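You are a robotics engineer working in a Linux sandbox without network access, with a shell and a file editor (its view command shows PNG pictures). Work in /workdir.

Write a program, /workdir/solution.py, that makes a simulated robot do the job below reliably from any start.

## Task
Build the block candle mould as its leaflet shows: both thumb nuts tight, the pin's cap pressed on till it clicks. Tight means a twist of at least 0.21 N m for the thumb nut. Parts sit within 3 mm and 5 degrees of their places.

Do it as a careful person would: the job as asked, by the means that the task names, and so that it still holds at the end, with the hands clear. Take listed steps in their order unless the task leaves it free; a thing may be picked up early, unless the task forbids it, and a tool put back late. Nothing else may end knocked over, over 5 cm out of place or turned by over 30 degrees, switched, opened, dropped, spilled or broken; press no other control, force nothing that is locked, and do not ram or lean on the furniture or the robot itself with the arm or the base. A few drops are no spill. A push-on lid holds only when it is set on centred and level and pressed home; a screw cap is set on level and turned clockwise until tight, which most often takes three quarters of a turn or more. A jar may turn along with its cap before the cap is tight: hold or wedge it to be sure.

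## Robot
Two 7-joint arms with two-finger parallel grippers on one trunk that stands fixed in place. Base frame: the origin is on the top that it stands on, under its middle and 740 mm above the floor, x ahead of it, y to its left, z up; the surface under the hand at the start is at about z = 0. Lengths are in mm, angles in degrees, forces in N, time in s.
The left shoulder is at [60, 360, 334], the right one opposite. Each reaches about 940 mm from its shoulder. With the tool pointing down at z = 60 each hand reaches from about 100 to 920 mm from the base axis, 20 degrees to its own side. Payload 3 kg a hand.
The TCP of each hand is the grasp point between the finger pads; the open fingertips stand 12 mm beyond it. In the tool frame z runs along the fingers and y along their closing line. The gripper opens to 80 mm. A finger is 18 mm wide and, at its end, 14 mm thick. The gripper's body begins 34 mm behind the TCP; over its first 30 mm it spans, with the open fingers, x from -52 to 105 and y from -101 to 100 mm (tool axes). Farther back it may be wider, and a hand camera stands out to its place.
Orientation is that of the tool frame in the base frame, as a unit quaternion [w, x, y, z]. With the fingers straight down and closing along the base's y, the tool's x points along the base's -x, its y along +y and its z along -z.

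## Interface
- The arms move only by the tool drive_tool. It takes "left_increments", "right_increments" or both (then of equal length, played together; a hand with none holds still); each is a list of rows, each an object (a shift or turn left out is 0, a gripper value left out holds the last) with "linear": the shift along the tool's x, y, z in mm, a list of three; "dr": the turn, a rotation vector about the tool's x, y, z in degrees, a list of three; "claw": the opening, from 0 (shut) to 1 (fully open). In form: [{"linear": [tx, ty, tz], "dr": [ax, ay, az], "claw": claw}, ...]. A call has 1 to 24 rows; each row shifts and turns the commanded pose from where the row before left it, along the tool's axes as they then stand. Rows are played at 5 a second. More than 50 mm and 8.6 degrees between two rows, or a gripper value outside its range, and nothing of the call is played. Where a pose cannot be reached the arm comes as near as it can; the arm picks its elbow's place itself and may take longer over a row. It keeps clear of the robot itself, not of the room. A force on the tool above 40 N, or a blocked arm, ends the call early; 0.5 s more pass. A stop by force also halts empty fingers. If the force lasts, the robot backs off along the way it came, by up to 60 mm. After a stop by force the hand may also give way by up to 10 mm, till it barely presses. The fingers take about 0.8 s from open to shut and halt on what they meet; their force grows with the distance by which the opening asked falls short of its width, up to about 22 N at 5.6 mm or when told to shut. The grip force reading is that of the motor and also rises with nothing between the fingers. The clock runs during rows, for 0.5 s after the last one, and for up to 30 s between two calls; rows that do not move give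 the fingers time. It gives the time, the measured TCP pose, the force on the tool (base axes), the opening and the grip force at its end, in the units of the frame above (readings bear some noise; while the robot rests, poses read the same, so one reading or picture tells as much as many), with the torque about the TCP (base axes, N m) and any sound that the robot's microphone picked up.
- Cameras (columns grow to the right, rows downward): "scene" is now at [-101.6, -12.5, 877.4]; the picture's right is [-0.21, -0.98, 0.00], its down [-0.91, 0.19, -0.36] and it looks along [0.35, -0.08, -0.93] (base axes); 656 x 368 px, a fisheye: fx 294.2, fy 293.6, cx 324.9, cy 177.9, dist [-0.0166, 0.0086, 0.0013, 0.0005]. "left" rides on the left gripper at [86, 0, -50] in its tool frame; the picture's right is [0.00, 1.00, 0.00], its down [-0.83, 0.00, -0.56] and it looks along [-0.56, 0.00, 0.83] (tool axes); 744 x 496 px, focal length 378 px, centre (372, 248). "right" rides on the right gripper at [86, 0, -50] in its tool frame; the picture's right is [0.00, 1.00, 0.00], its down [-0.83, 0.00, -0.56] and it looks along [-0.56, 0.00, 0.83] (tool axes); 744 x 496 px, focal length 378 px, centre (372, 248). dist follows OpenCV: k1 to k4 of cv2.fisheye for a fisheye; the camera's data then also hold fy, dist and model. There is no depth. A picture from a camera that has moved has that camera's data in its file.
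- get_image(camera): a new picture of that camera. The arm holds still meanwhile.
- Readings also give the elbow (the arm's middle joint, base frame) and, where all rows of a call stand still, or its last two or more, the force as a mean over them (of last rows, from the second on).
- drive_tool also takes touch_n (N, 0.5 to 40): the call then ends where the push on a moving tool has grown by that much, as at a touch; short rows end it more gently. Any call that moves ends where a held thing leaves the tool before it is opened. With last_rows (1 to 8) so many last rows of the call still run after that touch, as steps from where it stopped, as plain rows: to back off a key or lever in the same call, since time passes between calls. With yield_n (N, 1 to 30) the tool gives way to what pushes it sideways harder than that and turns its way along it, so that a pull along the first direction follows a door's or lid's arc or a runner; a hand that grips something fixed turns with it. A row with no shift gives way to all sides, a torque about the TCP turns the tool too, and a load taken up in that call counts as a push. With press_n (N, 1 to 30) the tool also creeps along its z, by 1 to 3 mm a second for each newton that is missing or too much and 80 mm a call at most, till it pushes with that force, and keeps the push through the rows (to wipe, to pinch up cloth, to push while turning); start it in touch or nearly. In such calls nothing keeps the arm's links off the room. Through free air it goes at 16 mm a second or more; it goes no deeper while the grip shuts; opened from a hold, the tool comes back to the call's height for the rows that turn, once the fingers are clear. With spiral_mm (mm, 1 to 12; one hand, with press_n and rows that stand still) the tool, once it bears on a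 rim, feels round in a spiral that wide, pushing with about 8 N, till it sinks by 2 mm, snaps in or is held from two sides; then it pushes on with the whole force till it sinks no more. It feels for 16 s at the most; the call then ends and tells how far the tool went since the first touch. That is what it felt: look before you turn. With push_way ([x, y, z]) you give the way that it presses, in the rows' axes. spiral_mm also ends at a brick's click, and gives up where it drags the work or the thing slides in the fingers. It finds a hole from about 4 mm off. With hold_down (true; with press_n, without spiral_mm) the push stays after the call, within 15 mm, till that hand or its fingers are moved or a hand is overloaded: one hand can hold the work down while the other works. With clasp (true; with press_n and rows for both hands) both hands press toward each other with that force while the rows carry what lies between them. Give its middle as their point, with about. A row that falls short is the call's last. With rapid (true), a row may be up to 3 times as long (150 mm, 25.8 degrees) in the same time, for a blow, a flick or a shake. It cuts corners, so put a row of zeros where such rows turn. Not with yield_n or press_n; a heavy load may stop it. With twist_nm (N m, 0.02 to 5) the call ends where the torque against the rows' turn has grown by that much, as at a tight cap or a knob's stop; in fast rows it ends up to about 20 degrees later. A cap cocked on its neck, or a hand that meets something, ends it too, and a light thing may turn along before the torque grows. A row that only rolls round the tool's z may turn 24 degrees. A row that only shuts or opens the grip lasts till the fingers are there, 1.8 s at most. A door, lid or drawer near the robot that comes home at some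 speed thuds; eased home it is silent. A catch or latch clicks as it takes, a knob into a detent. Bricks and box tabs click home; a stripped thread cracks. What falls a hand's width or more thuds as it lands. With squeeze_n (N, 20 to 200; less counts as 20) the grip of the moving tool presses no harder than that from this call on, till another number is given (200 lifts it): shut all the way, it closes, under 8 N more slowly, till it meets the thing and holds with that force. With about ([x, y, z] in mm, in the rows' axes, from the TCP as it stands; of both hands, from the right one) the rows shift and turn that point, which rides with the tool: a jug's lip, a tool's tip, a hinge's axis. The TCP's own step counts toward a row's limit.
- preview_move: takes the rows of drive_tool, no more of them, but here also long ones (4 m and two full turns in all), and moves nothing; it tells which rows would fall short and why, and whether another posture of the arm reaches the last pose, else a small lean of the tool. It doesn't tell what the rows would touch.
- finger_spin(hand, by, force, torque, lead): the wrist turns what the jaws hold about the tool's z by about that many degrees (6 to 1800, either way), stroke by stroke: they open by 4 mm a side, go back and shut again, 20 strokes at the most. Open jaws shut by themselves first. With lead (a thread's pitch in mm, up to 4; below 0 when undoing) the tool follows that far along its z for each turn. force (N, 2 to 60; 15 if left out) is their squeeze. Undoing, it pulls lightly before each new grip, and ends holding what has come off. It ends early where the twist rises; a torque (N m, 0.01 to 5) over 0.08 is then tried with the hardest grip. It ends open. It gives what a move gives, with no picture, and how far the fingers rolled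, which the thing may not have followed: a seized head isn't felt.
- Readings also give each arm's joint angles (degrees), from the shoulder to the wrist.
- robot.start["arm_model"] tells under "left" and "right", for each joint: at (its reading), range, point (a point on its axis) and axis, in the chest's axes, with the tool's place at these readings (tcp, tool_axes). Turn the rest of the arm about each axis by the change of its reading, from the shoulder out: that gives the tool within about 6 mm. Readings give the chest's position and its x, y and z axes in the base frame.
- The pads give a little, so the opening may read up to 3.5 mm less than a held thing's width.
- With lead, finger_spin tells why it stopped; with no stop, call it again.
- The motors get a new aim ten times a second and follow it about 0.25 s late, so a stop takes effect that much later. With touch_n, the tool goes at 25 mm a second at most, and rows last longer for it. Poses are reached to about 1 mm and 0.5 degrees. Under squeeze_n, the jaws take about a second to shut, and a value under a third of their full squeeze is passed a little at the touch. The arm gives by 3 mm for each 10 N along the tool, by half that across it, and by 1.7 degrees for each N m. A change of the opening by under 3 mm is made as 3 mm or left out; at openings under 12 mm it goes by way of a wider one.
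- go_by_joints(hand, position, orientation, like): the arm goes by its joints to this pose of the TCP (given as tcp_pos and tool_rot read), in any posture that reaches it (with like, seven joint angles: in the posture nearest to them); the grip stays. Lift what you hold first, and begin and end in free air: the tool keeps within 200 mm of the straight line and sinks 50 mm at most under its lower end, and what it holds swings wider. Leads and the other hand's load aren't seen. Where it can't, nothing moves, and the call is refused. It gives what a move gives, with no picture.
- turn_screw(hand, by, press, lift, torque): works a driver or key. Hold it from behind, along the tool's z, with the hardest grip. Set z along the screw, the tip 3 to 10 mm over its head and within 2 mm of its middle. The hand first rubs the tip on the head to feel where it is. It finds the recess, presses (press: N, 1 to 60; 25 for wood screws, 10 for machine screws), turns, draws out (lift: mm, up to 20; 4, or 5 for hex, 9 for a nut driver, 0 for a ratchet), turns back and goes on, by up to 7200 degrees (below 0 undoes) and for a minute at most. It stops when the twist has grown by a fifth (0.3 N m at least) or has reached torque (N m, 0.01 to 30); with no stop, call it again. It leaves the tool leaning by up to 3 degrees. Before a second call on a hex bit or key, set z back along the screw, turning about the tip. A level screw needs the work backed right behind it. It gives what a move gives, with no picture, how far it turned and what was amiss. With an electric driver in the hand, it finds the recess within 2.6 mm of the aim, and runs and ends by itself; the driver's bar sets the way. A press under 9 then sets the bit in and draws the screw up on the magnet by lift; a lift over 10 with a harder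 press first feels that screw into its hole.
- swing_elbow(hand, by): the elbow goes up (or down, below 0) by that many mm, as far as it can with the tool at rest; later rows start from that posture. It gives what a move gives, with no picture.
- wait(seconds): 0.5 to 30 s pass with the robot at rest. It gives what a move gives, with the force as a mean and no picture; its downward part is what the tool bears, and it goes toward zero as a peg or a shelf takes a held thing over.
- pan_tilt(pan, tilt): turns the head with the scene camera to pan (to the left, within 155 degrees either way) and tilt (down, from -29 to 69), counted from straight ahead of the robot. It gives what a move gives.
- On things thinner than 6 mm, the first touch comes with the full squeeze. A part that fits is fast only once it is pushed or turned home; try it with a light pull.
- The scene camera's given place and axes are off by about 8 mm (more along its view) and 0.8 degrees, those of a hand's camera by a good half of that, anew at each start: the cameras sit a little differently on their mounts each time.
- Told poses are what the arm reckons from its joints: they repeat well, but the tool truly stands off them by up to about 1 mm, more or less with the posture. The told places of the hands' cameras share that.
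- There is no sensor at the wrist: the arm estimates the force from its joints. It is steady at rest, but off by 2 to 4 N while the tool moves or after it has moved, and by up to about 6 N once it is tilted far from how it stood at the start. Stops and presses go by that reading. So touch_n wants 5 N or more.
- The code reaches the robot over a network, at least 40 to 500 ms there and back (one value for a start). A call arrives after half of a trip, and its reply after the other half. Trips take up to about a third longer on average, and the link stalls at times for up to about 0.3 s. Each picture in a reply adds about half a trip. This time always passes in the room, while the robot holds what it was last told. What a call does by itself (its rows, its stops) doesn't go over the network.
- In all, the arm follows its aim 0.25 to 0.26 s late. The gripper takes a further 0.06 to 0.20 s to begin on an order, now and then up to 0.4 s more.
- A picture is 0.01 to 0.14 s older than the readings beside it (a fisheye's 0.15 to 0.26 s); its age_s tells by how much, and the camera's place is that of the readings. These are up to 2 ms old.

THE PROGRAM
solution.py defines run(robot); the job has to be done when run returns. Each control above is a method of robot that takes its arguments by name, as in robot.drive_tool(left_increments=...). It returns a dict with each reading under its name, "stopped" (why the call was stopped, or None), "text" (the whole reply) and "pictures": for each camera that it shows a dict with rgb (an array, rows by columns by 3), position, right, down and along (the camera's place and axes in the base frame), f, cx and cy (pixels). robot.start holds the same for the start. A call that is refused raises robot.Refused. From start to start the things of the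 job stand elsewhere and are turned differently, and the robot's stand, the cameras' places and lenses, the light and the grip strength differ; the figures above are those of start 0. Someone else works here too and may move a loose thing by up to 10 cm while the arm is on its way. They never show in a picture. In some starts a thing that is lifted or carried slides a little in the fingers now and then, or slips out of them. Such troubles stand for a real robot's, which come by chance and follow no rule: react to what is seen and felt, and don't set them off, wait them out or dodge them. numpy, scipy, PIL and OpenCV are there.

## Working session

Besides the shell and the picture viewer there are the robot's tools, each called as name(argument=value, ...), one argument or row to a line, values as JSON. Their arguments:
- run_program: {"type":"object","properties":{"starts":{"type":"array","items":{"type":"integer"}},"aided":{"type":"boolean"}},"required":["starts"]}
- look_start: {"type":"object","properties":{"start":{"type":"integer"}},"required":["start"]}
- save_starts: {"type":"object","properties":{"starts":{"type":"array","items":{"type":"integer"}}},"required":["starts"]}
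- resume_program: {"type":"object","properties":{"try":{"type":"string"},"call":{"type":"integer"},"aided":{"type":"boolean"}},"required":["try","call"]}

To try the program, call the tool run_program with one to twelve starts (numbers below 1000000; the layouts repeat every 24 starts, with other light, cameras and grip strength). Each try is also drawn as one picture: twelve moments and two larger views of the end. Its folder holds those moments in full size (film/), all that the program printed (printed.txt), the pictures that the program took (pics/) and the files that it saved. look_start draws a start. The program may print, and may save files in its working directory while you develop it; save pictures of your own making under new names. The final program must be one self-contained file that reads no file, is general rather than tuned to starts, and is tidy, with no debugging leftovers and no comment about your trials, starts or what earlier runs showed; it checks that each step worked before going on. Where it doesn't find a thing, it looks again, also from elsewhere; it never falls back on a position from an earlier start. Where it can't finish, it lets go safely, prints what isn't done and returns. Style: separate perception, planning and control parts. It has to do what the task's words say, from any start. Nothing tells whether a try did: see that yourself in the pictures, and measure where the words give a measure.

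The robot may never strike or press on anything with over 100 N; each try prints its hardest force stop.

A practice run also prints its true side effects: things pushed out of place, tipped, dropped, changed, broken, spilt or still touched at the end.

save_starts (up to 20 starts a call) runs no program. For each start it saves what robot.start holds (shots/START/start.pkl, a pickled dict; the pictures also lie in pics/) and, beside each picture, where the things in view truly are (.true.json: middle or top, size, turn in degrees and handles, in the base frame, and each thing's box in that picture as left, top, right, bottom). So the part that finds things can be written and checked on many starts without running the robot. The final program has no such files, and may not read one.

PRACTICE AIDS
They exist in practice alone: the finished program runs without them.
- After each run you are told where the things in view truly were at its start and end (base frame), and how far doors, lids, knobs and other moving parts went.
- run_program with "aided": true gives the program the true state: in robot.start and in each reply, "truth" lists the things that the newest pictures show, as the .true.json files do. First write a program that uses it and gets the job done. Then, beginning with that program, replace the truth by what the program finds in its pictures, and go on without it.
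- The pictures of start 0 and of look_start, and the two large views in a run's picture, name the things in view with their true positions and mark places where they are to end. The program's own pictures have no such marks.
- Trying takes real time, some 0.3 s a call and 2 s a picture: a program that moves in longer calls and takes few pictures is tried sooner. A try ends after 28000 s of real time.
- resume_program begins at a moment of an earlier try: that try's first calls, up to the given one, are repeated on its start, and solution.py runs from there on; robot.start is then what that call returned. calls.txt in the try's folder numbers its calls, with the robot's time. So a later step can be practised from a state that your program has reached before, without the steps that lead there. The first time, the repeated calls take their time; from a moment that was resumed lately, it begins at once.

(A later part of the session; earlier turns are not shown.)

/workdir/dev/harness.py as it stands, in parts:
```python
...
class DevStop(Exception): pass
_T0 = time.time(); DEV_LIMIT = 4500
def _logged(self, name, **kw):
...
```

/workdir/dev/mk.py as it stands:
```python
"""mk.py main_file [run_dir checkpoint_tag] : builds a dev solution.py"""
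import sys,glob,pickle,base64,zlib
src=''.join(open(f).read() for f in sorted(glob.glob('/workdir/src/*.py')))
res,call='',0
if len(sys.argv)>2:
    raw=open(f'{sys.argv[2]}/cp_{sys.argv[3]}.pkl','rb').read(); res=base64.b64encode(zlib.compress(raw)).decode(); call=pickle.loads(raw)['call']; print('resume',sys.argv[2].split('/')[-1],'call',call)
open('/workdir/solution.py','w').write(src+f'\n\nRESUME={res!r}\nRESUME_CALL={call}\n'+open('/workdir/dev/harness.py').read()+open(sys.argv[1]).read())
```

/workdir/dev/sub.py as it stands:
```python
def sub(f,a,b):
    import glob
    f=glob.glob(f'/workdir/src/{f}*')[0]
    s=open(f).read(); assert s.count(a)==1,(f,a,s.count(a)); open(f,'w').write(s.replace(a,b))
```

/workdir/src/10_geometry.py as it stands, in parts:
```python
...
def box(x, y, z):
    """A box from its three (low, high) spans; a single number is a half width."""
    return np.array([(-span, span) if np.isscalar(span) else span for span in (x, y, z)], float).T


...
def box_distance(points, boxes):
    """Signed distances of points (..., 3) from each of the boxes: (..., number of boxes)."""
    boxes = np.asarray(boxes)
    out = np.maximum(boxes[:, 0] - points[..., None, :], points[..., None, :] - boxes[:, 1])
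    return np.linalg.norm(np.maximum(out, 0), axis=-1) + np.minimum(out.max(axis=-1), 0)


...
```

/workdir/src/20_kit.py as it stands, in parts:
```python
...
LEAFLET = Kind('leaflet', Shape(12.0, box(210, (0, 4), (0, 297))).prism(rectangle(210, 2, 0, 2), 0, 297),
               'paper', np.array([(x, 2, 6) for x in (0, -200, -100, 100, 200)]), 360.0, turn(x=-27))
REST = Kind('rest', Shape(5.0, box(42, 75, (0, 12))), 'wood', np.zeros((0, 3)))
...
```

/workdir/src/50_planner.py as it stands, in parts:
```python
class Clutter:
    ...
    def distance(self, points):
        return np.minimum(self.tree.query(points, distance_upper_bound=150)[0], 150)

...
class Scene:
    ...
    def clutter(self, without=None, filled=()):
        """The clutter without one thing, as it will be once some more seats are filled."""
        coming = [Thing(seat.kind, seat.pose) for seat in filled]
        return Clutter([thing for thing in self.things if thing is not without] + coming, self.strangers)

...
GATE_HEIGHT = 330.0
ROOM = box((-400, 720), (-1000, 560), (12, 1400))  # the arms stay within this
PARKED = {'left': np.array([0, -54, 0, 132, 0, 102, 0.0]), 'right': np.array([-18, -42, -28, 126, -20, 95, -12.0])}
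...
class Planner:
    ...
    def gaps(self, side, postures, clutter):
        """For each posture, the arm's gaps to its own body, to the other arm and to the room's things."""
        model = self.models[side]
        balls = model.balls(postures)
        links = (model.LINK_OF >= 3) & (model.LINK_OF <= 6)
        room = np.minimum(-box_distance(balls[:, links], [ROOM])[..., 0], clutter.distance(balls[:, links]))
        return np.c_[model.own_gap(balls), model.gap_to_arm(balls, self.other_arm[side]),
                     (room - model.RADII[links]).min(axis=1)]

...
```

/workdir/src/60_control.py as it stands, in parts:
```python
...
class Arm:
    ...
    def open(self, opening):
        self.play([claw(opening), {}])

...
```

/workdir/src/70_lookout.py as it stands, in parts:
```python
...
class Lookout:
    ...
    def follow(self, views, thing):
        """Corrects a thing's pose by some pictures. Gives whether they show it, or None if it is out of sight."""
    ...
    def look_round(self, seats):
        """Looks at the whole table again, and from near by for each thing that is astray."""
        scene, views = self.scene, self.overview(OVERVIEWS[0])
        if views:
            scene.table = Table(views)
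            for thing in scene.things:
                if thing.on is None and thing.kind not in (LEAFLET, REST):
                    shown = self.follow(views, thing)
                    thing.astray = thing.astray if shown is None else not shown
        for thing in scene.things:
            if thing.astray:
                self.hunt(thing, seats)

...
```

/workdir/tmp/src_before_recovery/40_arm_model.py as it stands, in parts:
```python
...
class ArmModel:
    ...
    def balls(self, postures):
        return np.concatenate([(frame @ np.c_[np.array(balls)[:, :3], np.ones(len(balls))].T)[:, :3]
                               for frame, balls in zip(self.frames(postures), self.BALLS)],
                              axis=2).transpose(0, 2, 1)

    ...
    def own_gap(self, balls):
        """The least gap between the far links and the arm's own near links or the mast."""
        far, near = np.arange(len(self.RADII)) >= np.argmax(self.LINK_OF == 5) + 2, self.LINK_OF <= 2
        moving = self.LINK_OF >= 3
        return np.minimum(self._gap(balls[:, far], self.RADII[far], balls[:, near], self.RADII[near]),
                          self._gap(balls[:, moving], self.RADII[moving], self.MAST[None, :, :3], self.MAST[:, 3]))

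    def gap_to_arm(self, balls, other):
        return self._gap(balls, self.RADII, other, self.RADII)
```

```bash
cd /workdir && tail -42 runs/037_start31/log.txt | cut -c1-170 | grep -v "track.*base"; cat dev/ev.py
```

```text
   track 487 pin [769, 771, 766, 773, 775] d [ 0.54 -0.09 -0.12  0.22 -1.03 -0.  ] z 25.4 sup 0.75 124
   track 488 pin [769, 771, 766, 773, 775] d [ 1.21  0.09 -1.15  0.31 -1.06 -0.  ] z 24.4 sup 0.79 124
776 1675s drive r 3  p [ 259.  -129.6  164.1] z [-0.06 -0.03] F [-3.9 -0.1  0.8] M [ 0.13 -0.53  0.15] w 17.0   stops so far: 2, the hardest at 57 N
777 image right
   track 489 cap [777] d [-0.02  0.15  0.01  0.   -0.   -0.  ] z 150.1 sup 0.85 27
   track 490 cap [777] d [ 0.7   0.09 -0.15 -0.01 -4.48 -0.  ] z 149.9 sup 0.85 27
   track 492 pin [769, 771, 773, 775, 777] d [ 0.6  -0.16 -0.12  0.16 -0.94 -0.  ] z 25.5 sup 0.77 115
   track 493 pin [769, 771, 773, 775, 777] d [ 1.51  0.16 -1.21  0.31 -1.06 -0.  ] z 24.5 sup 0.86 118
778 1682s drive r 4  p [ 258.9 -130.4  159. ] z [-0.06 -0.03] F [-2.5 -0.6  0.1] M [ 0.29 -0.44  0.1 ] w 17.0   stops so far: 2, the hardest at 57 N
779 1684s drive r 5  p [ 258.6 -129.5  158.9] z [-0.06 -0.04] F [-1.   0.4  0.5] M [ 0.06 -0.3   0.11] w 16.6   stops so far: 2, the hardest at 57 N
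780 1686s drive r 5  p [ 258.1 -130.7  158.6] z [-0.06 -0.04] F [-0.9 -0.7 -1.4] M [ 0.13 -0.16  0.23] w 16.6   stops so far: 2, the hardest at 57 N
781 1688s drive r 5  p [ 258.9 -129.7  159.7] z [-0.06 -0.03] F [-1.8 -0.2 -1.5] M [ 0.05 -0.3   0.12] w 16.6   stops so far: 2, the hardest at 57 N
782 1690s drive r 5  p [ 258.4 -130.2  158.7] z [-0.06 -0.03] F [-1.4 -0.7  0.9] M [ 0.11 -0.21  0.13] w 16.6   stops so far: 2, the hardest at 57 N
783 1692s drive r 5  p [ 258.2 -130.1  160.1] z [-0.06 -0.04] F [-1.2  0.7  0.6] M [-0.04 -0.34  0.07] w 16.6   stops so far: 2, the hardest at 57 N
784 1694s drive r 5  p [ 258.9 -129.7  158.8] z [-0.06 -0.03] F [-2.  -1.8  1.4] M [ 0.3  -0.27  0.15] w 16.6   stops so far: 2, the hardest at 57 N
785 1695s drive r 3  p [ 259.  -129.6  153.1] z [-0.06 -0.03] F [-1.1  0.3 -0.4] M [-0.02 -0.19  0.04] w 16.6   stops so far: 2, the hardest at 57 N
  probe short -0.1
786 1697s drive r 3 {'touch_n': 7} p [ 259.3 -129.5  150.3] z [-0.06 -0.03] F [-0.9 -0.8  4.4] M [ 0.21 -0.35  0.15] w 16.6  stopped in row 3 (right hand): the force on t
  down 0.6
787 1698s drive r 1  p [ 258.7 -129.8  150.5] z [-0.06 -0.03] F [-1.1 -0.4  4.5] M [ 0.16 -0.33  0.12] w 16.6   stops so far: 2, the hardest at 57 N
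788 1699s drive r 1  p [ 259.1 -129.6  150.2] z [-0.06 -0.03] F [-1.1 -0.4  6. ] M [ 0.2  -0.33  0.12] w 16.6   stops so far: 2, the hardest at 57 N
789 1700s drive r 1  p [ 259.3 -130.2  149.5] z [-0.06 -0.03] F [-1.9 -1.1  8.1] M [ 0.23 -0.26  0.12] w 16.6   stops so far: 2, the hardest at 57 N
790 1701s drive r 1  p [ 259.6 -129.6  149.2] z [-0.06 -0.03] F [-2.7 -0.7 11. ] M [ 0.08 -0.28  0.17] w 16.6   stops so far: 2, the hardest at 57 N
791 1702s drive r 1  p [ 259.6 -129.2  148.8] z [-0.06 -0.03] F [-1.8 -0.8 11.8] M [ 0.19 -0.37  0.17] w 16.6   heard: snap | stops so far: 2, the hardest at 57 N
792 1703s drive r 2  p [ 259.2 -129.8  148.8] z [-0.06 -0.02] F [-1.2 -0.4  2.9] M [ 0.35 -0.41  0.05] w 16.6   stops so far: 2, the hardest at 57 N
793 1705s drive r 2  p [ 259.1 -129.9  148.5] z [-0.06 -0.03] F [-2.2 -1.5 -0.4] M [ 0.32 -0.36  0.05] w 25.9   stops so far: 2, the hardest at 57 N
794 1707s drive r 6  p [ 259.  -130.1  174.2] z [-0.06 -0.02] F [-0.4 -1.3 -2.9] M [ 0.16 -0.16  0.05] w 25.9   stops so far: 2, the hardest at 57 N
795 1709s drive r 5  p [ 259.5 -129.7  213.4] z [-0.   -0.01] F [-0.6 -1.6 -0.4] M [ 0.2  -0.2  -0.01] w 25.9   stops so far: 2, the hardest at 57 N
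796 image right
797 1712s drive r 7  p [ 259.2 -130.   330.4] z [0. 0.] F [-0.7 -0.3 -1.1] M [ 0.11 -0.13  0.06] w 25.9 [-16 -76  50 154  48  92 -23]  stops so far: 2, the hardest at 57 
798 image right
   track 495 cap [798, 796] d [-0.22  0.63 -0.21  0.05 -0.07  0.  ] z 135.7 sup 0.76 100
   track 496 cap [798, 796] d [ 0.2   0.67 -0.52  0.4  -1.88 -0.  ] z 135.4 sup 0.77 98
  sits [-1.84  0.55 -0.21  0.05 -0.07  0.  ]
=== checkpoint t14 call 798
799 1716s go_by r 0  p [ 316.4 -330.8  502.2] z [0.08 0.06] F [ 0.3  0.4 -0.9] M [ 0.13 -0.07  0.04] w 25.9 [-15 -58  10 140  13  94 -16]  stops so far: 2, the hardest at
800 1718s go_by r 0  p [ 227.9 -669.   500.7] z [-0.06  0.01] F [-0.5 -0.5  0.6] M [ 0.16 -0.26  0.1 ] w 25.9 [-19 -42 -28 126 -20  95 -12]  stops so far: 2, the hardest 
## The mould is built.
cpu 391.36472100400005
exec(open('/workdir/dev/env.py').read())
KINDS = {k.name: k for k in (BASE, RACK, REST, LEAFLET, PAD, PIN, POST, FLUTED_WALL, SMOOTH_WALL, FRAME, BAR, NUT, CAP)}
def rd(x): return x if '/' in x else sorted(glob.glob(f'/workdir/runs/{x}*'))[0]
def events(d): return pickle.load(open(rd(d)+'/events.pkl','rb'))['ev']
def evview(d,v):
    n,k,tool,mount,op=v
    if isinstance(k,str):
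        f=sorted(glob.glob(f'{rd(d)}/pics/*_{k}.png'))[(n-3)//3][:-4]; j=json.load(open(f+'.json')); j['rgb']=cv2.imread(f+'.png')[:,:,::-1]
    else: j=dict(f=k[0],cx=k[1],cy=k[2],rgb=cv2.imread(f'{rd(d)}/v{n}.png')[:,:,::-1])
    return View(j,tool,mount,op)
if __name__=='__main__' and sys.argv[0].endswith('ev.py'):
    import os; os.system('rm -f /workdir/tmp/m.png')
    # ev.py run scale half  ids(a+b)...
    d=sys.argv[1]; E=events(d); sc=float(sys.argv[2]); h=int(sys.argv[3]); ims=[]
    for a in sys.argv[4:]:
        es=[E[int(i)] for i in a.split('+')]; v=evview(d,es[0]['views'][-1]); e=es[-1]
        c=e['pose'][:3,3] if e['pivot'] is None else e['pivot'][:3,3]
        ims.append(draw(v,[(KINDS[x['name']].shape,x['pose']) for x in es],sc,(c,h) if h else None,e['blockers'] if len(es)==1 else ()))
    grid(ims,min(len(ims),max(1,int(1600//ims[0].shape[1]))))
```

```bash
cd /workdir && cat dev/sub.py dev/t_plan.py && python3 - <<'E'
exec(open('/workdir/dev/sub.py').read())
sub('50','''ROOM = box((-400, 720), (-1000, 560), (12, 1400))  # the arms stay within this''','''ROOM = box((-400, 680), (-1000, 540), (-400, 1400))  # the arms stay within this''')
sub('50','''        links = (model.LINK_OF >= 3) & (model.LINK_OF <= 6)
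        room = np.minimum(-box_distance(balls[:, links], [ROOM])[..., 0], clutter.distance(balls[:, links]))
        return np.c_[model.own_gap(balls), model.gap_to_arm(balls, self.other_arm[side]),
                     (room - model.RADII[links]).min(axis=1)]''','''        room, links = -box_distance(balls, [ROOM])[..., 0], (model.LINK_OF >= 3) & (model.LINK_OF <= 6)
        room[:, links] = np.min([room[:, links], balls[:, links, 2] - 12, clutter.distance(balls[:, links])], axis=0)
        return np.c_[model.own_gap(balls), model.gap_to_arm(balls, self.other_arm[side]),
                     (room - model.RADII)[:, model.LINK_OF >= 3].min(axis=1)]''')
sub('70','''                if thing.on is None and thing.kind not in (LEAFLET, REST):
                    shown = self.follow(views, thing)
                    thing.astray = thing.astray if shown is None else not shown''','''                if thing.on is None and thing.kind not in (LEAFLET, REST) and not thing.astray:
                    thing.astray = self.follow(views, thing) is False''')
E
sed -i 's/DEV_LIMIT = 4500/DEV_LIMIT = 7000/' dev/harness.py; cat dev/m_all.py
(OMP_NUM_THREADS=1 timeout 560 python3 dev/t_plan.py 15 20 4 21 > tmp/pa.txt 2>&1 & OMP_NUM_THREADS=1 timeout 560 python3 dev/t_plan.py 1 10 7 8 12 > tmp/pb.txt 2>&1; wait); cat tmp/pa.txt tmp/pb.txt
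```

```text
def sub(f,a,b):
    import glob
    f=glob.glob(f'/workdir/src/{f}*')[0]
    s=open(f).read(); assert s.count(a)==1,(f,a,s.count(a)); open(f,'w').write(s.replace(a,b))
exec(open('/workdir/dev/world.py').read())
import os; LIM=float(os.environ.get("LIM",999))
def show(m): return f'{m.bring.side[0]}{-pitch_of(m.hold) or ""}'+(f'd{m.drop}' if m.drop else '')+f'({m.cost:.0f})'
def acc(P,*a):
    try: r=P.access(*a); return f'{r[1].side[0]}{-pitch_of(r[0])}({r[1].cost:.0f})'
    except Trouble: return 'NONE'
for s in map(int,sys.argv[1:]):
    S,P=world(s); base=S.all_of(BASE)[0]; row=f'{s:2d}'; t=time.time(); steps=leaflet_steps(base)
    step=next((x for x in P.elbow_room(base) if np.linalg.norm(x)<LIM and acc(P,base,base.pose,BASE.holds,lambda w:between(w,shift(*x)@w,10))!="NONE"),None)
    if step is not None: row+=f' slide {step.round()} '+acc(P,base,base.pose,BASE.holds,lambda w:between(w,shift(*step)@w,10)); base.put(shift(*step)@base.pose)
    for kind in (NUT,CAP):
        seats=[x for x in steps if x.kind is kind]; filled=steps[:steps.index(seats[0])]
        for th in S.all_of(kind):
            if not P.direct(th,seats,None,filled):
                m=P.relay(th,seats,None,filled); row+=f' early {kind.name}:'+(show(m) if m else 'NONE')
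                if m: th.put(m.seat.pose@m.twin)
    for seat in steps:
        ths=[x for x in S.all_of(seat.kind) if x.on is not base]; row+=f' {seat.kind.name[:2]}:'
        for k in range(3):
            m=P.move(ths[:1] if seat.kind is POST else ths,[seat])
            if not m: row+='NONE'; th=ths[0]; break
            row+=show(m); th=m.thing
            if m.seat is seat: break
            th.put(m.seat.pose@m.twin,m.seat.on); row+='>'
        th.place,th.on=seat.place,base
        if seat.kind is NUT:
            row+="+"+acc(P,th,shift(z=-THREAD)@seat.pose,NUT.holds,lambda w:stroke_poses(seat.pose,w)[1:])
        if seat.kind is CAP: row+='+'+acc(P,th,seat.pose,CAP_PUSHES)
    print(row,round(time.time()-t),flush=True)
def dev_main(b, st):
    b.build()
15 slide [ 42. -14.   0.] r-28(0) pa:r-24(24)>r30(4) pi:r(2) po:r12(2) po:l12(4) po:r(1) po:r(1) fl:r12d17(3) fl:rd17(2) sm:r12d17(3) sm:r-12d17(3) fr:r(1) ba:r(1) nu:r(1)+r0(1) nu:r12(2)+r25(0) ca:r(2)+r0(1) 56
20 slide [ 35. -28.   0.] r40(0) early nut:r12(5) pa:r30(4) pi:r12(2) po:r(2) po:l12(3) po:r12(3) po:r(1) fl:r25d22(4) fl:r25d17(3) sm:l-12d17(4) sm:r-38d17(5) fr:r(1) ba:r(2) nu:r(1)+r0(0) nu:r25(3)+r38(1) ca:r-12(3)+r-20(0) 61
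 4 slide [ 42. -14.   0.] r40(0) early nut:r51(17) pa:r(7)>r30(3) pi:r(2) po:l(4) po:r12(7) po:r(1) po:r(1) fl:r12d17(3) fl:r25d17(4) sm:r25d22(4) sm:r38d17(5) fr:r(1) ba:r(2) nu:r(2)+r12(1) nu:r12(2)+r12(0) ca:r(2)+r0(1) 87
21 pa:r46(14)>r30(4) pi:r12(2) po:r(1) po:l(2) po:r25(4) po:r(1) fl:r25d22(4) fl:r12d17(2) sm:ld17(4) sm:r25d17(4) fr:r(1) ba:r(2) nu:r(1)+r0(0) nu:r38(4)+l0(1) ca:r-25(2)+r20(0) 98
 1 pa:r30(4) pi:r(1) po:l12(4) po:r(1) po:r(1) po:r(2) fl:r-12d17(2) fl:r25d22(3) sm:r25d22(4) sm:r38d17(5) fr:r(1) ba:r(1) nu:r25(2)+l0(1) nu:r(1)+r0(0) ca:r-12(2)+r0(1) 61
10 pa:r46(15)>r30(3) pi:r(2) po:r(2) po:l(4) po:r(2) po:r(1) fl:r12d17(3) fl:rd17(2) sm:ld17(3) sm:r-25d17(3) fr:r(1) ba:r(2) nu:r(0)+r0(0) nu:r12(3)+r25(1) ca:r25(3)+r-20(0) 65
 7 pa:l30(9) pi:r(2) po:l12(4) po:r(1) po:r(1) po:l(2) fl:rd17(1) fl:r12d17(3) sm:rd17(3) sm:rd17(2) fr:r(1) ba:l(3) nu:l(3)+l0(0) nu:r38(5)+r0(0) ca:r(2)+r0(2) 84
 8 pa:r30(4) pi:r(1) po:r(1) po:l(3) po:r(1) po:r(1) fl:rd17(3) fl:rd17(1) sm:r12d17(3) sm:rd17(2) fr:r(1) ba:l(4) nu:r(0)+r0(0) nu:l(3)+l0(0) ca:r(1)+r0(1) 40
12 pa:r46(15)>r30(3) pi:r(1) po:r(1) po:r(1) po:l(2) po:l(3) fl:rd17(2) fl:rd17(2) sm:rd17(2) sm:ld17(3) fr:r(1) ba:r(2) nu:r25(3)+r0(1) nu:l(3)+r12(0) ca:r(2)+r0(1) 91
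```

```bash
cd /workdir && python3 dev/mk.py dev/m_all.py && python3 -m py_compile solution.py
```

```text
(no output)
```

run_program(
  starts=[48,50,56,57,60,63,66,69],
)

```text
start 48: the program ran to its end; ended at 1777 s after 936 calls; force stops 0; side effects: none; picture: runs/038_start48/film.png
truly, at the start (base frame, mm): mould base middle [145.0, -137.0, 69.0], turned -6.0 degrees; mould pad middle [361.0, -83.0, 7.0], turned 97.0 degrees; corner post middle [461.0, 119.0, 55.0], turned -88.0 degrees; corner post middle [462.0, 69.0, 55.0], turned -88.0 degrees; corner post middle [411.0, 117.0, 55.0], turned -88.0 degrees; corner post middle [412.0, 67.0, 55.0], turned -88.0 degrees; fluted mould wall middle [362.0, 90.0, 48.0], turned -88.0 degrees; fluted mould wall middle [324.0, 89.0, 48.0], turned -88.0 degrees; smooth mould wall middle [286.0, 87.0, 48.0], turned -88.0 degrees; smooth mould wall middle [248.0, 86.0, 48.0], turned -88.0 degrees; top frame middle [395.0, -331.0, 17.0], turned -77.0 degrees; centring bar middle [310.0, -350.0, 16.0], turned -77.0 degrees; thumb nut middle [325.0, -185.0, 7.0], turned 170.0 degrees; pin cap middle [430.0, -67.0, 8.0], turned 29.0 degrees; frame rest middle [370.0, -337.0, 6.0], turned -77.0 degrees; mould leaflet middle [634.0, -179.0, 133.0], turned -88.0 degrees
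truly, at the end (base frame, mm): mould base middle [182.0, -126.0, 69.0], turned -7.0 degrees; mould pad middle [182.0, -125.0, 24.0], turned -97.0 degrees; wick pin middle [183.0, -126.0, 85.0], turned 83.0 degrees; corner post middle [150.0, -86.0, 57.0], turned -97.0 degrees; corner post middle [141.0, -157.0, 57.0], turned -97.0 degrees; corner post middle [213.0, -166.0, 57.0], turned -97.0 degrees; corner post middle [222.0, -94.0, 57.0], turned -7.0 degrees; fluted mould wall middle [146.0, -122.0, 64.0], turned -97.0 degrees; fluted mould wall middle [217.0, -130.0, 64.0], turned -97.0 degrees; smooth mould wall middle [178.0, -161.0, 64.0], turned -7.0 degrees; top frame middle [182.0, -125.0, 112.0], turned -7.0 degrees; centring bar middle [182.0, -126.0, 121.0], turned -7.0 degrees; thumb nut middle [259.0, -135.0, 132.0], turned 164.0 degrees; thumb nut middle [104.0, -116.0, 132.0], turned -36.0 degrees; pin cap middle [183.0, -126.0, 144.0], turned -120.0 degrees
truly, parts that move: light switch rocker turns from -7 (shut) to 7 (open) degrees: 7 at the start, 7 to 7 on the way, 7 at the end
The mould is built.

start 50: the program ran to its end; ended at 1727 s after 743 calls; force stops 0; side effects: none; picture: runs/038_start50/film.png
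truly, at the start (base frame, mm): mould base middle [385.0, -112.0, 69.0], turned 91.0 degrees; mould pad middle [167.0, -217.0, 7.0], turned -82.0 degrees; corner post middle [456.0, 151.0, 55.0], turned -85.0 degrees; corner post middle [460.0, 102.0, 55.0], turned -85.0 degrees; corner post middle [406.0, 147.0, 55.0], turned -85.0 degrees; corner post middle [410.0, 98.0, 55.0], turned -85.0 degrees; fluted mould wall middle [359.0, 119.0, 48.0], turned -85.0 degrees; fluted mould wall middle [321.0, 116.0, 48.0], turned -85.0 degrees; smooth mould wall middle [283.0, 113.0, 48.0], turned -85.0 degrees; smooth mould wall middle [245.0, 110.0, 48.0], turned -85.0 degrees; top frame middle [393.0, -332.0, 17.0], turned -80.0 degrees; centring bar middle [306.0, -347.0, 16.0], turned -80.0 degrees; thumb nut middle [156.0, -146.0, 7.0], turned -146.0 degrees; thumb nut middle [284.0, -118.0, 7.0], turned -96.0 degrees; frame rest middle [367.0, -336.0, 6.0], turned -80.0 degrees; mould leaflet middle [628.0, -55.0, 133.0], turned -92.0 degrees
truly, at the end (base frame, mm): mould base middle [385.0, -113.0, 69.0], turned 91.0 degrees; corner post middle [348.0, -77.0, 57.0], turned 1.0 degrees; corner post middle [349.0, -149.0, 57.0], turned 0.0 degrees; smooth mould wall middle [349.0, -113.0, 64.0], turned -89.0 degrees; smooth mould wall middle [421.0, -111.0, 64.0], turned 91.0 degrees; top frame middle [386.0, -113.0, 112.0], turned 91.0 degrees; centring bar middle [386.0, -112.0, 121.0], turned 91.0 degrees; thumb nut middle [173.0, -91.0, 7.0], turned 92.0 degrees; thumb nut middle [386.0, -190.0, 132.0], turned 34.0 degrees
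truly, parts that move: light switch rocker turns from -7 (shut) to 7 (open) degrees: 7 at the start, 7 to 7 on the way, 7 at the end
Trouble: the base is not seen where it should be.
The base is 1 mm from its last place, tilted by 0 degrees.
Trouble: the left hand was stopped: stopped in row 5 (left hand): the held thing left the tool; the commanded pose is now the measured one.
The nut is no longer in the fingers.
The nut is 31 mm from its last place, tilted by 180 degrees.
Trouble: neither arm has a way to take the nut to its place.
Trouble: neither arm has a way to take the nut to its place.
Trouble: neither arm has a way to take the nut to its place.
Giving up: one step has failed too often.
Not done: the nut is not in its place, the cap is not in its place.

start 56: the program ran to its end; ended at 1680 s after 900 calls; force stops 0; side effects: none; picture: runs/038_start56/film.png
truly, at the start (base frame, mm): mould base middle [279.0, -117.0, 69.0], turned -89.0 degrees; mould pad middle [111.0, -124.0, 7.0], turned 29.0 degrees; corner post middle [331.0, 136.0, 55.0], turned -101.0 degrees; corner post middle [322.0, 87.0, 55.0], turned -101.0 degrees; corner post middle [282.0, 145.0, 55.0], turned -101.0 degrees; corner post middle [273.0, 96.0, 55.0], turned -101.0 degrees; fluted mould wall middle [228.0, 130.0, 48.0], turned -101.0 degrees; fluted mould wall middle [191.0, 137.0, 48.0], turned -101.0 degrees; smooth mould wall middle [153.0, 144.0, 48.0], turned -101.0 degrees; smooth mould wall middle [116.0, 151.0, 48.0], turned -101.0 degrees; top frame middle [369.0, -345.0, 17.0], turned -97.0 degrees; centring bar middle [281.0, -335.0, 16.0], turned -97.0 degrees; thumb nut middle [397.0, -75.0, 7.0], turned -115.0 degrees; thumb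 nut middle [158.0, -198.0, 7.0], turned 145.0 degrees; light switch rocker middle [735.0, -250.0, 453.0], turned to 7.0 degrees (shut -7.0, open 7.0); mould leaflet middle [559.0, -64.0, 133.0], turned -86.0 degrees
truly, at the end (base frame, mm): mould base middle [278.0, -117.0, 69.0], turned -88.0 degrees; mould pad middle [278.0, -117.0, 24.0], turned 1.0 degrees; wick pin middle [278.0, -117.0, 85.0], turned 54.0 degrees; corner post middle [243.0, -154.0, 57.0], turned -178.0 degrees; corner post middle [241.0, -82.0, 57.0], turned -178.0 degrees; corner post middle [313.0, -80.0, 57.0], turned 93.0 degrees; corner post middle [315.0, -152.0, 57.0], turned -178.0 degrees; fluted mould wall middle [279.0, -153.0, 64.0], turned 2.0 degrees; fluted mould wall middle [277.0, -81.0, 64.0], turned 1.0 degrees; smooth mould wall middle [314.0, -116.0, 64.0], turned -88.0 degrees; smooth mould wall middle [242.0, -118.0, 64.0], turned -88.0 degrees; top frame middle [279.0, -117.0, 112.0], turned -89.0 degrees; centring bar middle [278.0, -117.0, 121.0], turned 91.0 degrees; thumb nut middle [280.0, -195.0, 132.0], turned -90.0 degrees; thumb nut middle [276.0, -39.0, 132.0], turned 58.0 degrees; pin cap middle [278.0, -117.0, 144.0], turned 95.0 degrees
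truly, parts that move: light switch rocker turns from -7 (shut) to 7 (open) degrees: 7 at the start, 7 to 7 on the way, 7 at the end
Trouble: the left arm would fall short on its way down.
Trouble: the left arm would fall short on its way down.
Trouble: the left arm would fall short on its way down.
The mould is built.

start 57: the program ran to its end; ended at 2010 s after 956 calls; force stops 0; side effects: none; picture: runs/038_start57/film.png
truly, at the start (base frame, mm): mould base middle [401.0, -111.0, 69.0], turned -107.0 degrees; mould pad middle [226.0, -301.0, 7.0], turned -64.0 degrees; corner post middle [413.0, 160.0, 55.0], turned -94.0 degrees; corner post middle [410.0, 110.0, 55.0], turned -94.0 degrees; corner post middle [363.0, 163.0, 55.0], turned -94.0 degrees; corner post middle [360.0, 113.0, 55.0], turned -94.0 degrees; fluted mould wall middle [312.0, 141.0, 48.0], turned -94.0 degrees; fluted mould wall middle [274.0, 144.0, 48.0], turned -94.0 degrees; smooth mould wall middle [236.0, 146.0, 48.0], turned -94.0 degrees; smooth mould wall middle [198.0, 148.0, 48.0], turned -94.0 degrees; top frame middle [459.0, -346.0, 17.0], turned -94.0 degrees; centring bar middle [372.0, -340.0, 16.0], turned -94.0 degrees; thumb nut middle [203.0, -106.0, 7.0], turned 23.0 degrees; thumb nut middle [116.0, -229.0, 7.0], turned 43.0 degrees; light switch rocker middle [785.0, -250.0, 453.0], turned to 7.0 degrees (shut -7.0, open 7.0); mould leaflet middle [639.0, -115.0, 133.0], turned -92.0 degrees
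truly, at the end (base frame, mm): mould base middle [401.0, -111.0, 69.0], turned -107.0 degrees; corner post middle [377.0, -66.0, 57.0], turned -16.0 degrees; corner post middle [356.0, -135.0, 57.0], turned 164.0 degrees; smooth mould wall middle [366.0, -101.0, 64.0], turned -106.0 degrees; smooth mould wall middle [435.0, -121.0, 64.0], turned -106.0 degrees; top frame middle [401.0, -112.0, 112.0], turned -107.0 degrees; centring bar middle [401.0, -111.0, 121.0], turned 73.0 degrees; thumb nut middle [379.0, -186.0, 132.0], turned 145.0 degrees; thumb nut middle [423.0, -36.0, 132.0], turned -60.0 degrees
truly, parts that move: light switch rocker turns from -7 (shut) to 7 (open) degrees: 7 at the start, 7 to 7 on the way, 7 at the end
Trouble: the right arm was stopped: stopped (right hand): the held thing left the tool; the commanded pose is now the measured one.
The pin is no longer in the fingers.
The pin is 50 mm from its last place, tilted by 93 degrees.
Trouble: the post is held up at the mouth of its place.
Trouble: the frame stopped 12 mm above its place.
The mould is built.

start 60: the program ran to its end; ended at 1997 s after 1010 calls; force stops 0; side effects: none; picture: runs/038_start60/film.png
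truly, at the start (base frame, mm): mould base middle [387.0, -308.0, 69.0], turned 99.0 degrees; mould pad middle [181.0, -353.0, 7.0], turned 30.0 degrees; corner post middle [364.0, -33.0, 55.0], turned -91.0 degrees; corner post middle [364.0, -83.0, 55.0], turned -91.0 degrees; corner post middle [314.0, -32.0, 55.0], turned -91.0 degrees; corner post middle [314.0, -82.0, 55.0], turned -91.0 degrees; fluted mould wall middle [264.0, -56.0, 48.0], turned -91.0 degrees; fluted mould wall middle [226.0, -56.0, 48.0], turned -91.0 degrees; smooth mould wall middle [188.0, -55.0, 48.0], turned -91.0 degrees; smooth mould wall middle [150.0, -55.0, 48.0], turned -91.0 degrees; top frame middle [408.0, -535.0, 17.0], turned -102.0 degrees; centring bar middle [322.0, -517.0, 16.0], turned -102.0 degrees; thumb nut middle [207.0, -232.0, 7.0], turned 6.0 degrees; frame rest middle [382.0, -530.0, 6.0], turned -102.0 degrees; mould leaflet middle [607.0, -305.0, 133.0], turned -86.0 degrees; light switch rocker middle [785.0, -450.0, 453.0], turned to 7.0 degrees (shut -7.0, open 7.0)
truly, at the end (base frame, mm): mould base middle [387.0, -308.0, 69.0], turned 99.0 degrees; mould pad middle [387.0, -309.0, 24.0], turned -81.0 degrees; wick pin middle [387.0, -308.0, 85.0], turned 100.0 degrees; corner post middle [428.0, -338.0, 57.0], turned -171.0 degrees; corner post middle [346.0, -278.0, 57.0], turned -172.0 degrees; corner post middle [357.0, -349.0, 57.0], turned -80.0 degrees; corner post middle [417.0, -267.0, 57.0], turned 99.0 degrees; fluted mould wall middle [381.0, -272.0, 64.0], turned -171.0 degrees; fluted mould wall middle [392.0, -344.0, 64.0], turned -171.0 degrees; smooth mould wall middle [422.0, -302.0, 64.0], turned 99.0 degrees; smooth mould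 wall middle [351.0, -313.0, 64.0], turned -81.0 degrees; top frame middle [387.0, -308.0, 112.0], turned 99.0 degrees; centring bar middle [387.0, -309.0, 121.0], turned -82.0 degrees; thumb nut middle [375.0, -231.0, 132.0], turned 74.0 degrees; thumb nut middle [399.0, -385.0, 132.0], turned -20.0 degrees; pin cap middle [387.0, -308.0, 144.0], turned -8.0 degrees
truly, parts that move: light switch rocker turns from -7 (shut) to 7 (open) degrees: 7 at the start, 7 to 7 on the way, 7 at the end
Trouble: there is no free way for the right arm.
Trouble: the right hand was stopped: stopped in row 4 (right hand): the held thing left the tool; the commanded pose is now the measured one.
The post is no longer in the fingers.
The post is 1 mm from its last place, tilted by 0 degrees.
Trouble: the frame stopped 11 mm above its place.
Trouble: the frame stopped 8 mm above its place.
The mould is built.

start 63: the program ran to its end; ended at 261 s after 87 calls; force stops 1, the hardest at 40 N; side effects: none; picture: runs/038_start63/film.png
truly, at the start (base frame, mm): mould base middle [326.0, -393.0, 69.0], turned -131.0 degrees; wick pin middle [415.0, -224.0, 64.0], turned 90.0 degrees; corner post middle [441.0, -122.0, 55.0], turned -90.0 degrees; corner post middle [440.0, -172.0, 55.0], turned -90.0 degrees; corner post middle [391.0, -122.0, 55.0], turned -90.0 degrees; corner post middle [390.0, -172.0, 55.0], turned -90.0 degrees; fluted mould wall middle [340.0, -147.0, 48.0], turned -90.0 degrees; fluted mould wall middle [302.0, -147.0, 48.0], turned -90.0 degrees; smooth mould wall middle [264.0, -147.0, 48.0], turned -90.0 degrees; smooth mould wall middle [226.0, -147.0, 48.0], turned -90.0 degrees; top frame middle [434.0, -652.0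, 17.0], turned -92.0 degrees; centring bar middle [346.0, -649.0, 16.0], turned -92.0 degrees; white interlocking candle middle [405.0, -52.0, 17.0], turned -85.0 degrees; mould leaflet middle [615.0, -412.0, 133.0], turned -94.0 degrees; brown interlocking candle middle [405.0, 40.0, 17.0], turned -96.0 degrees; puzzle leaflet middle [604.0, 190.0, 133.0], turned -90.0 degrees
truly, at the end (base frame, mm): mould base middle [337.0, -398.0, 69.0], turned -130.0 degrees; wick pin middle [415.0, -224.0, 64.0], turned 90.0 degrees; corner post middle [441.0, -122.0, 55.0], turned -90.0 degrees; corner post middle [440.0, -172.0, 55.0], turned -90.0 degrees; corner post middle [391.0, -122.0, 55.0], turned -90.0 degrees; corner post middle [390.0, -172.0, 55.0], turned -90.0 degrees; fluted mould wall middle [340.0, -147.0, 48.0], turned -90.0 degrees; fluted mould wall middle [302.0, -147.0, 48.0], turned -90.0 degrees; smooth mould wall middle [264.0, -147.0, 48.0], turned -90.0 degrees; smooth mould wall middle [226.0, -147.0, 48.0], turned -90.0 degrees; top frame middle [434.0, -652.0, 17.0], turned -92.0 degrees; centring bar middle [346.0, -649.0, 16.0], turned -92.0 degrees; thumb nut middle [201.0, -658.0, 7.0], turned 35.0 degrees; thumb nut middle [129.0, -709.0, 7.0], turned -15.0 degrees; pin cap middle [137.0, -631.0, 8.0], turned 70.0 degrees
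truly, parts that move: light switch rocker turns from -7 (shut) to 7 (open) degrees: 7 at the start, 7 to 7 on the way, 7 at the end
Trouble: neither arm has a way to take the pad to its place.
The cap is 279 mm from its last place, tilted by 52 degrees.
Trouble: neither arm has a way to take the pad to its place.
Trouble: neither arm has a way to take the pad to its place.
Giving up: one step has failed too often.
Not done: the pad is not in its place, the pin is not in its place, the post is not in its place, the post is not in its place, the post is not in its place, the post is not in its place, the fluted wall is not in its place, the fluted wall is not in its place, the smooth wall is not in its place, the smooth wall is not in its place, the frame is not in its place, the bar is not in its place, the nut is not in its place, the nut is not in its place, the cap is not in its place.

start 66: the program ran to its end; ended at 2109 s after 780 calls; force stops 0; side effects: none; picture: runs/038_start66/film.png
truly, at the start (base frame, mm): mould base middle [255.0, -106.0, 69.0], turned 61.0 degrees; mould pad middle [417.0, -164.0, 7.0], turned 3.0 degrees; corner post middle [348.0, 162.0, 55.0], turned -96.0 degrees; corner post middle [342.0, 112.0, 55.0], turned -96.0 degrees; corner post middle [298.0, 167.0, 55.0], turned -96.0 degrees; corner post middle [293.0, 117.0, 55.0], turned -96.0 degrees; fluted mould wall middle [246.0, 147.0, 48.0], turned -96.0 degrees; fluted mould wall middle [208.0, 151.0, 48.0], turned -96.0 degrees; smooth mould wall middle [170.0, 155.0, 48.0], turned -96.0 degrees; smooth mould wall middle [132.0, 159.0, 48.0], turned -96.0 degrees; top frame middle [405.0, -340.0, 17.0], turned -99.0 degrees; centring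 bar middle [318.0, -326.0, 16.0], turned -99.0 degrees; thumb nut middle [169.0, -251.0, 7.0], turned 92.0 degrees; thumb nut middle [209.0, -375.0, 7.0], turned -28.0 degrees; pin cap middle [440.0, -68.0, 8.0], turned -111.0 degrees; mould leaflet middle [594.0, -104.0, 133.0], turned -93.0 degrees
truly, at the end (base frame, mm): mould base middle [255.0, -106.0, 69.0], turned 61.0 degrees; mould pad middle [255.0, -107.0, 24.0], turned -119.0 degrees; wick pin middle [255.0, -107.0, 85.0], turned 32.0 degrees; corner post middle [206.0, -121.0, 57.0], turned -119.0 degrees; corner post middle [269.0, -155.0, 57.0], turned -120.0 degrees; corner post middle [241.0, -58.0, 57.0], turned -119.0 degrees; fluted mould wall middle [238.0, -138.0, 64.0], turned -29.0 degrees; smooth mould wall middle [286.0, -124.0, 64.0], turned -119.0 degrees; smooth mould wall middle [224.0, -89.0, 64.0], turned -119.0 degrees; top frame middle [255.0, -107.0, 112.0], turned -119.0 degrees; centring bar middle [255.0, -107.0, 121.0], turned -119.0 degrees; thumb nut middle [169.0, -251.0, 7.0], turned 92.0 degrees; thumb nut middle [217.0, -175.0, 132.0], turned -30.0 degrees
truly, parts that move: light switch rocker turns from -7 (shut) to 7 (open) degrees: 7 at the start, 7 to 7 on the way, 7 at the end
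Trouble: the left arm would fall short on its way down.
Trouble: the left arm would fall short on its way down.
Trouble: the left arm would fall short on its way down.
Trouble: the left arm would fall short on its way down.
Trouble: the left arm would fall short on its way down.
Trouble: the left arm would fall short on its way down.
Trouble: the left arm would fall short on its way down.
Trouble: the left arm would fall short on its way down.
Trouble: there is no free way for the left arm.
Trouble: the left arm would fall short on its way down.
Trouble: there is no free way for the left arm.
Trouble: there is no free way for the left arm.
Trouble: there is no free way for the left arm.
Trouble: there is no free way for the left arm.
Trouble: the left arm would fall short on its way down.
Trouble: the left arm would fall short on its way down.
Trouble: the left arm would fall short on its way down.
Trouble: the left arm would fall short on its way down.
Trouble: the left arm would fall short on its way down.
Trouble: the left arm would fall short on its way down.
Trouble: the left arm would fall short on its way down.
Trouble: the left arm would fall short on its way down.
Trouble: neither arm has a way to take the nut to its place.
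Trouble: neither arm has a way to take the nut to its place.
Trouble: neither arm has a way to take the nut to its place.
Giving up: one step has failed too often.
Not done: the nut is not in its place, the cap is not in its place.

start 69: the program ran to its end; ended at 1854 s after 966 calls; force stops 0; side effects: none; picture: runs/038_start69/film.png
truly, at the start (base frame, mm): mould base middle [349.0, -392.0, 69.0], turned -180.0 degrees; wick pin middle [435.0, -266.0, 64.0], turned 95.0 degrees; corner post middle [450.0, -162.0, 55.0], turned -85.0 degrees; corner post middle [455.0, -212.0, 55.0], turned -85.0 degrees; corner post middle [400.0, -167.0, 55.0], turned -85.0 degrees; corner post middle [405.0, -217.0, 55.0], turned -85.0 degrees; fluted mould wall middle [353.0, -197.0, 48.0], turned -85.0 degrees; fluted mould wall middle [315.0, -200.0, 48.0], turned -85.0 degrees; smooth mould wall middle [277.0, -204.0, 48.0], turned -85.0 degrees; smooth mould wall middle [240.0, -207.0, 48.0], turned -85.0 degrees; top frame middle [430.0, -621.0, 17.0], turned -86.0 degrees; centring bar middle [343.0, -628.0, 16.0], turned -86.0 degrees; thumb nut middle [39.0, -569.0, 7.0], turned -52.0 degrees; mould leaflet middle [614.0, -367.0, 133.0], turned -95.0 degrees; frame rest middle [404.0, -623.0, 6.0], turned -86.0 degrees; white interlocking candle middle [405.0, -52.0, 17.0], turned -85.0 degrees
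truly, at the end (base frame, mm): mould base middle [349.0, -392.0, 69.0], turned -180.0 degrees; mould pad middle [350.0, -392.0, 24.0], turned 90.0 degrees; wick pin middle [351.0, -392.0, 85.0], turned 91.0 degrees; corner post middle [385.0, -427.0, 57.0], turned 0.0 degrees; corner post middle [313.0, -427.0, 57.0], turned -180.0 degrees; corner post middle [385.0, -355.0, 57.0], turned 0.0 degrees; corner post middle [313.0, -355.0, 57.0], turned -179.0 degrees; fluted mould wall middle [385.0, -391.0, 64.0], turned -90.0 degrees; fluted mould wall middle [313.0, -391.0, 64.0], turned -90.0 degrees; smooth mould wall middle [349.0, -427.0, 64.0], turned -180.0 degrees; smooth mould wall middle [349.0, -355.0, 64.0], turned 0.0 degrees; top frame middle [349.0, -392.0, 112.0], turned 0.0 degrees; centring bar middle [349.0, -392.0, 121.0], turned 0.0 degrees; thumb nut middle [271.0, -392.0, 132.0], turned 53.0 degrees; thumb nut middle [427.0, -391.0, 132.0], turned 82.0 degrees; pin cap middle [351.0, -392.0, 144.0], turned -22.0 degrees
truly, parts that move: light switch rocker turns from -7 (shut) to 7 (open) degrees: 7 at the start, 7 to 7 on the way, 7 at the end
Trouble: the right hand was stopped: stopped in row 5 (right hand): the held thing left the tool; the commanded pose is now the measured one.
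The frame is no longer in the fingers.
The frame is 37 mm from its last place, tilted by 0 degrees.
Trouble: the right hand was stopped: stopped in row 6 (right hand): the held thing left the tool; the commanded pose is now the measured one.
The frame is no longer in the fingers.
The frame is 59 mm from its last place, tilted by 0 degrees.
The mould is built.
```

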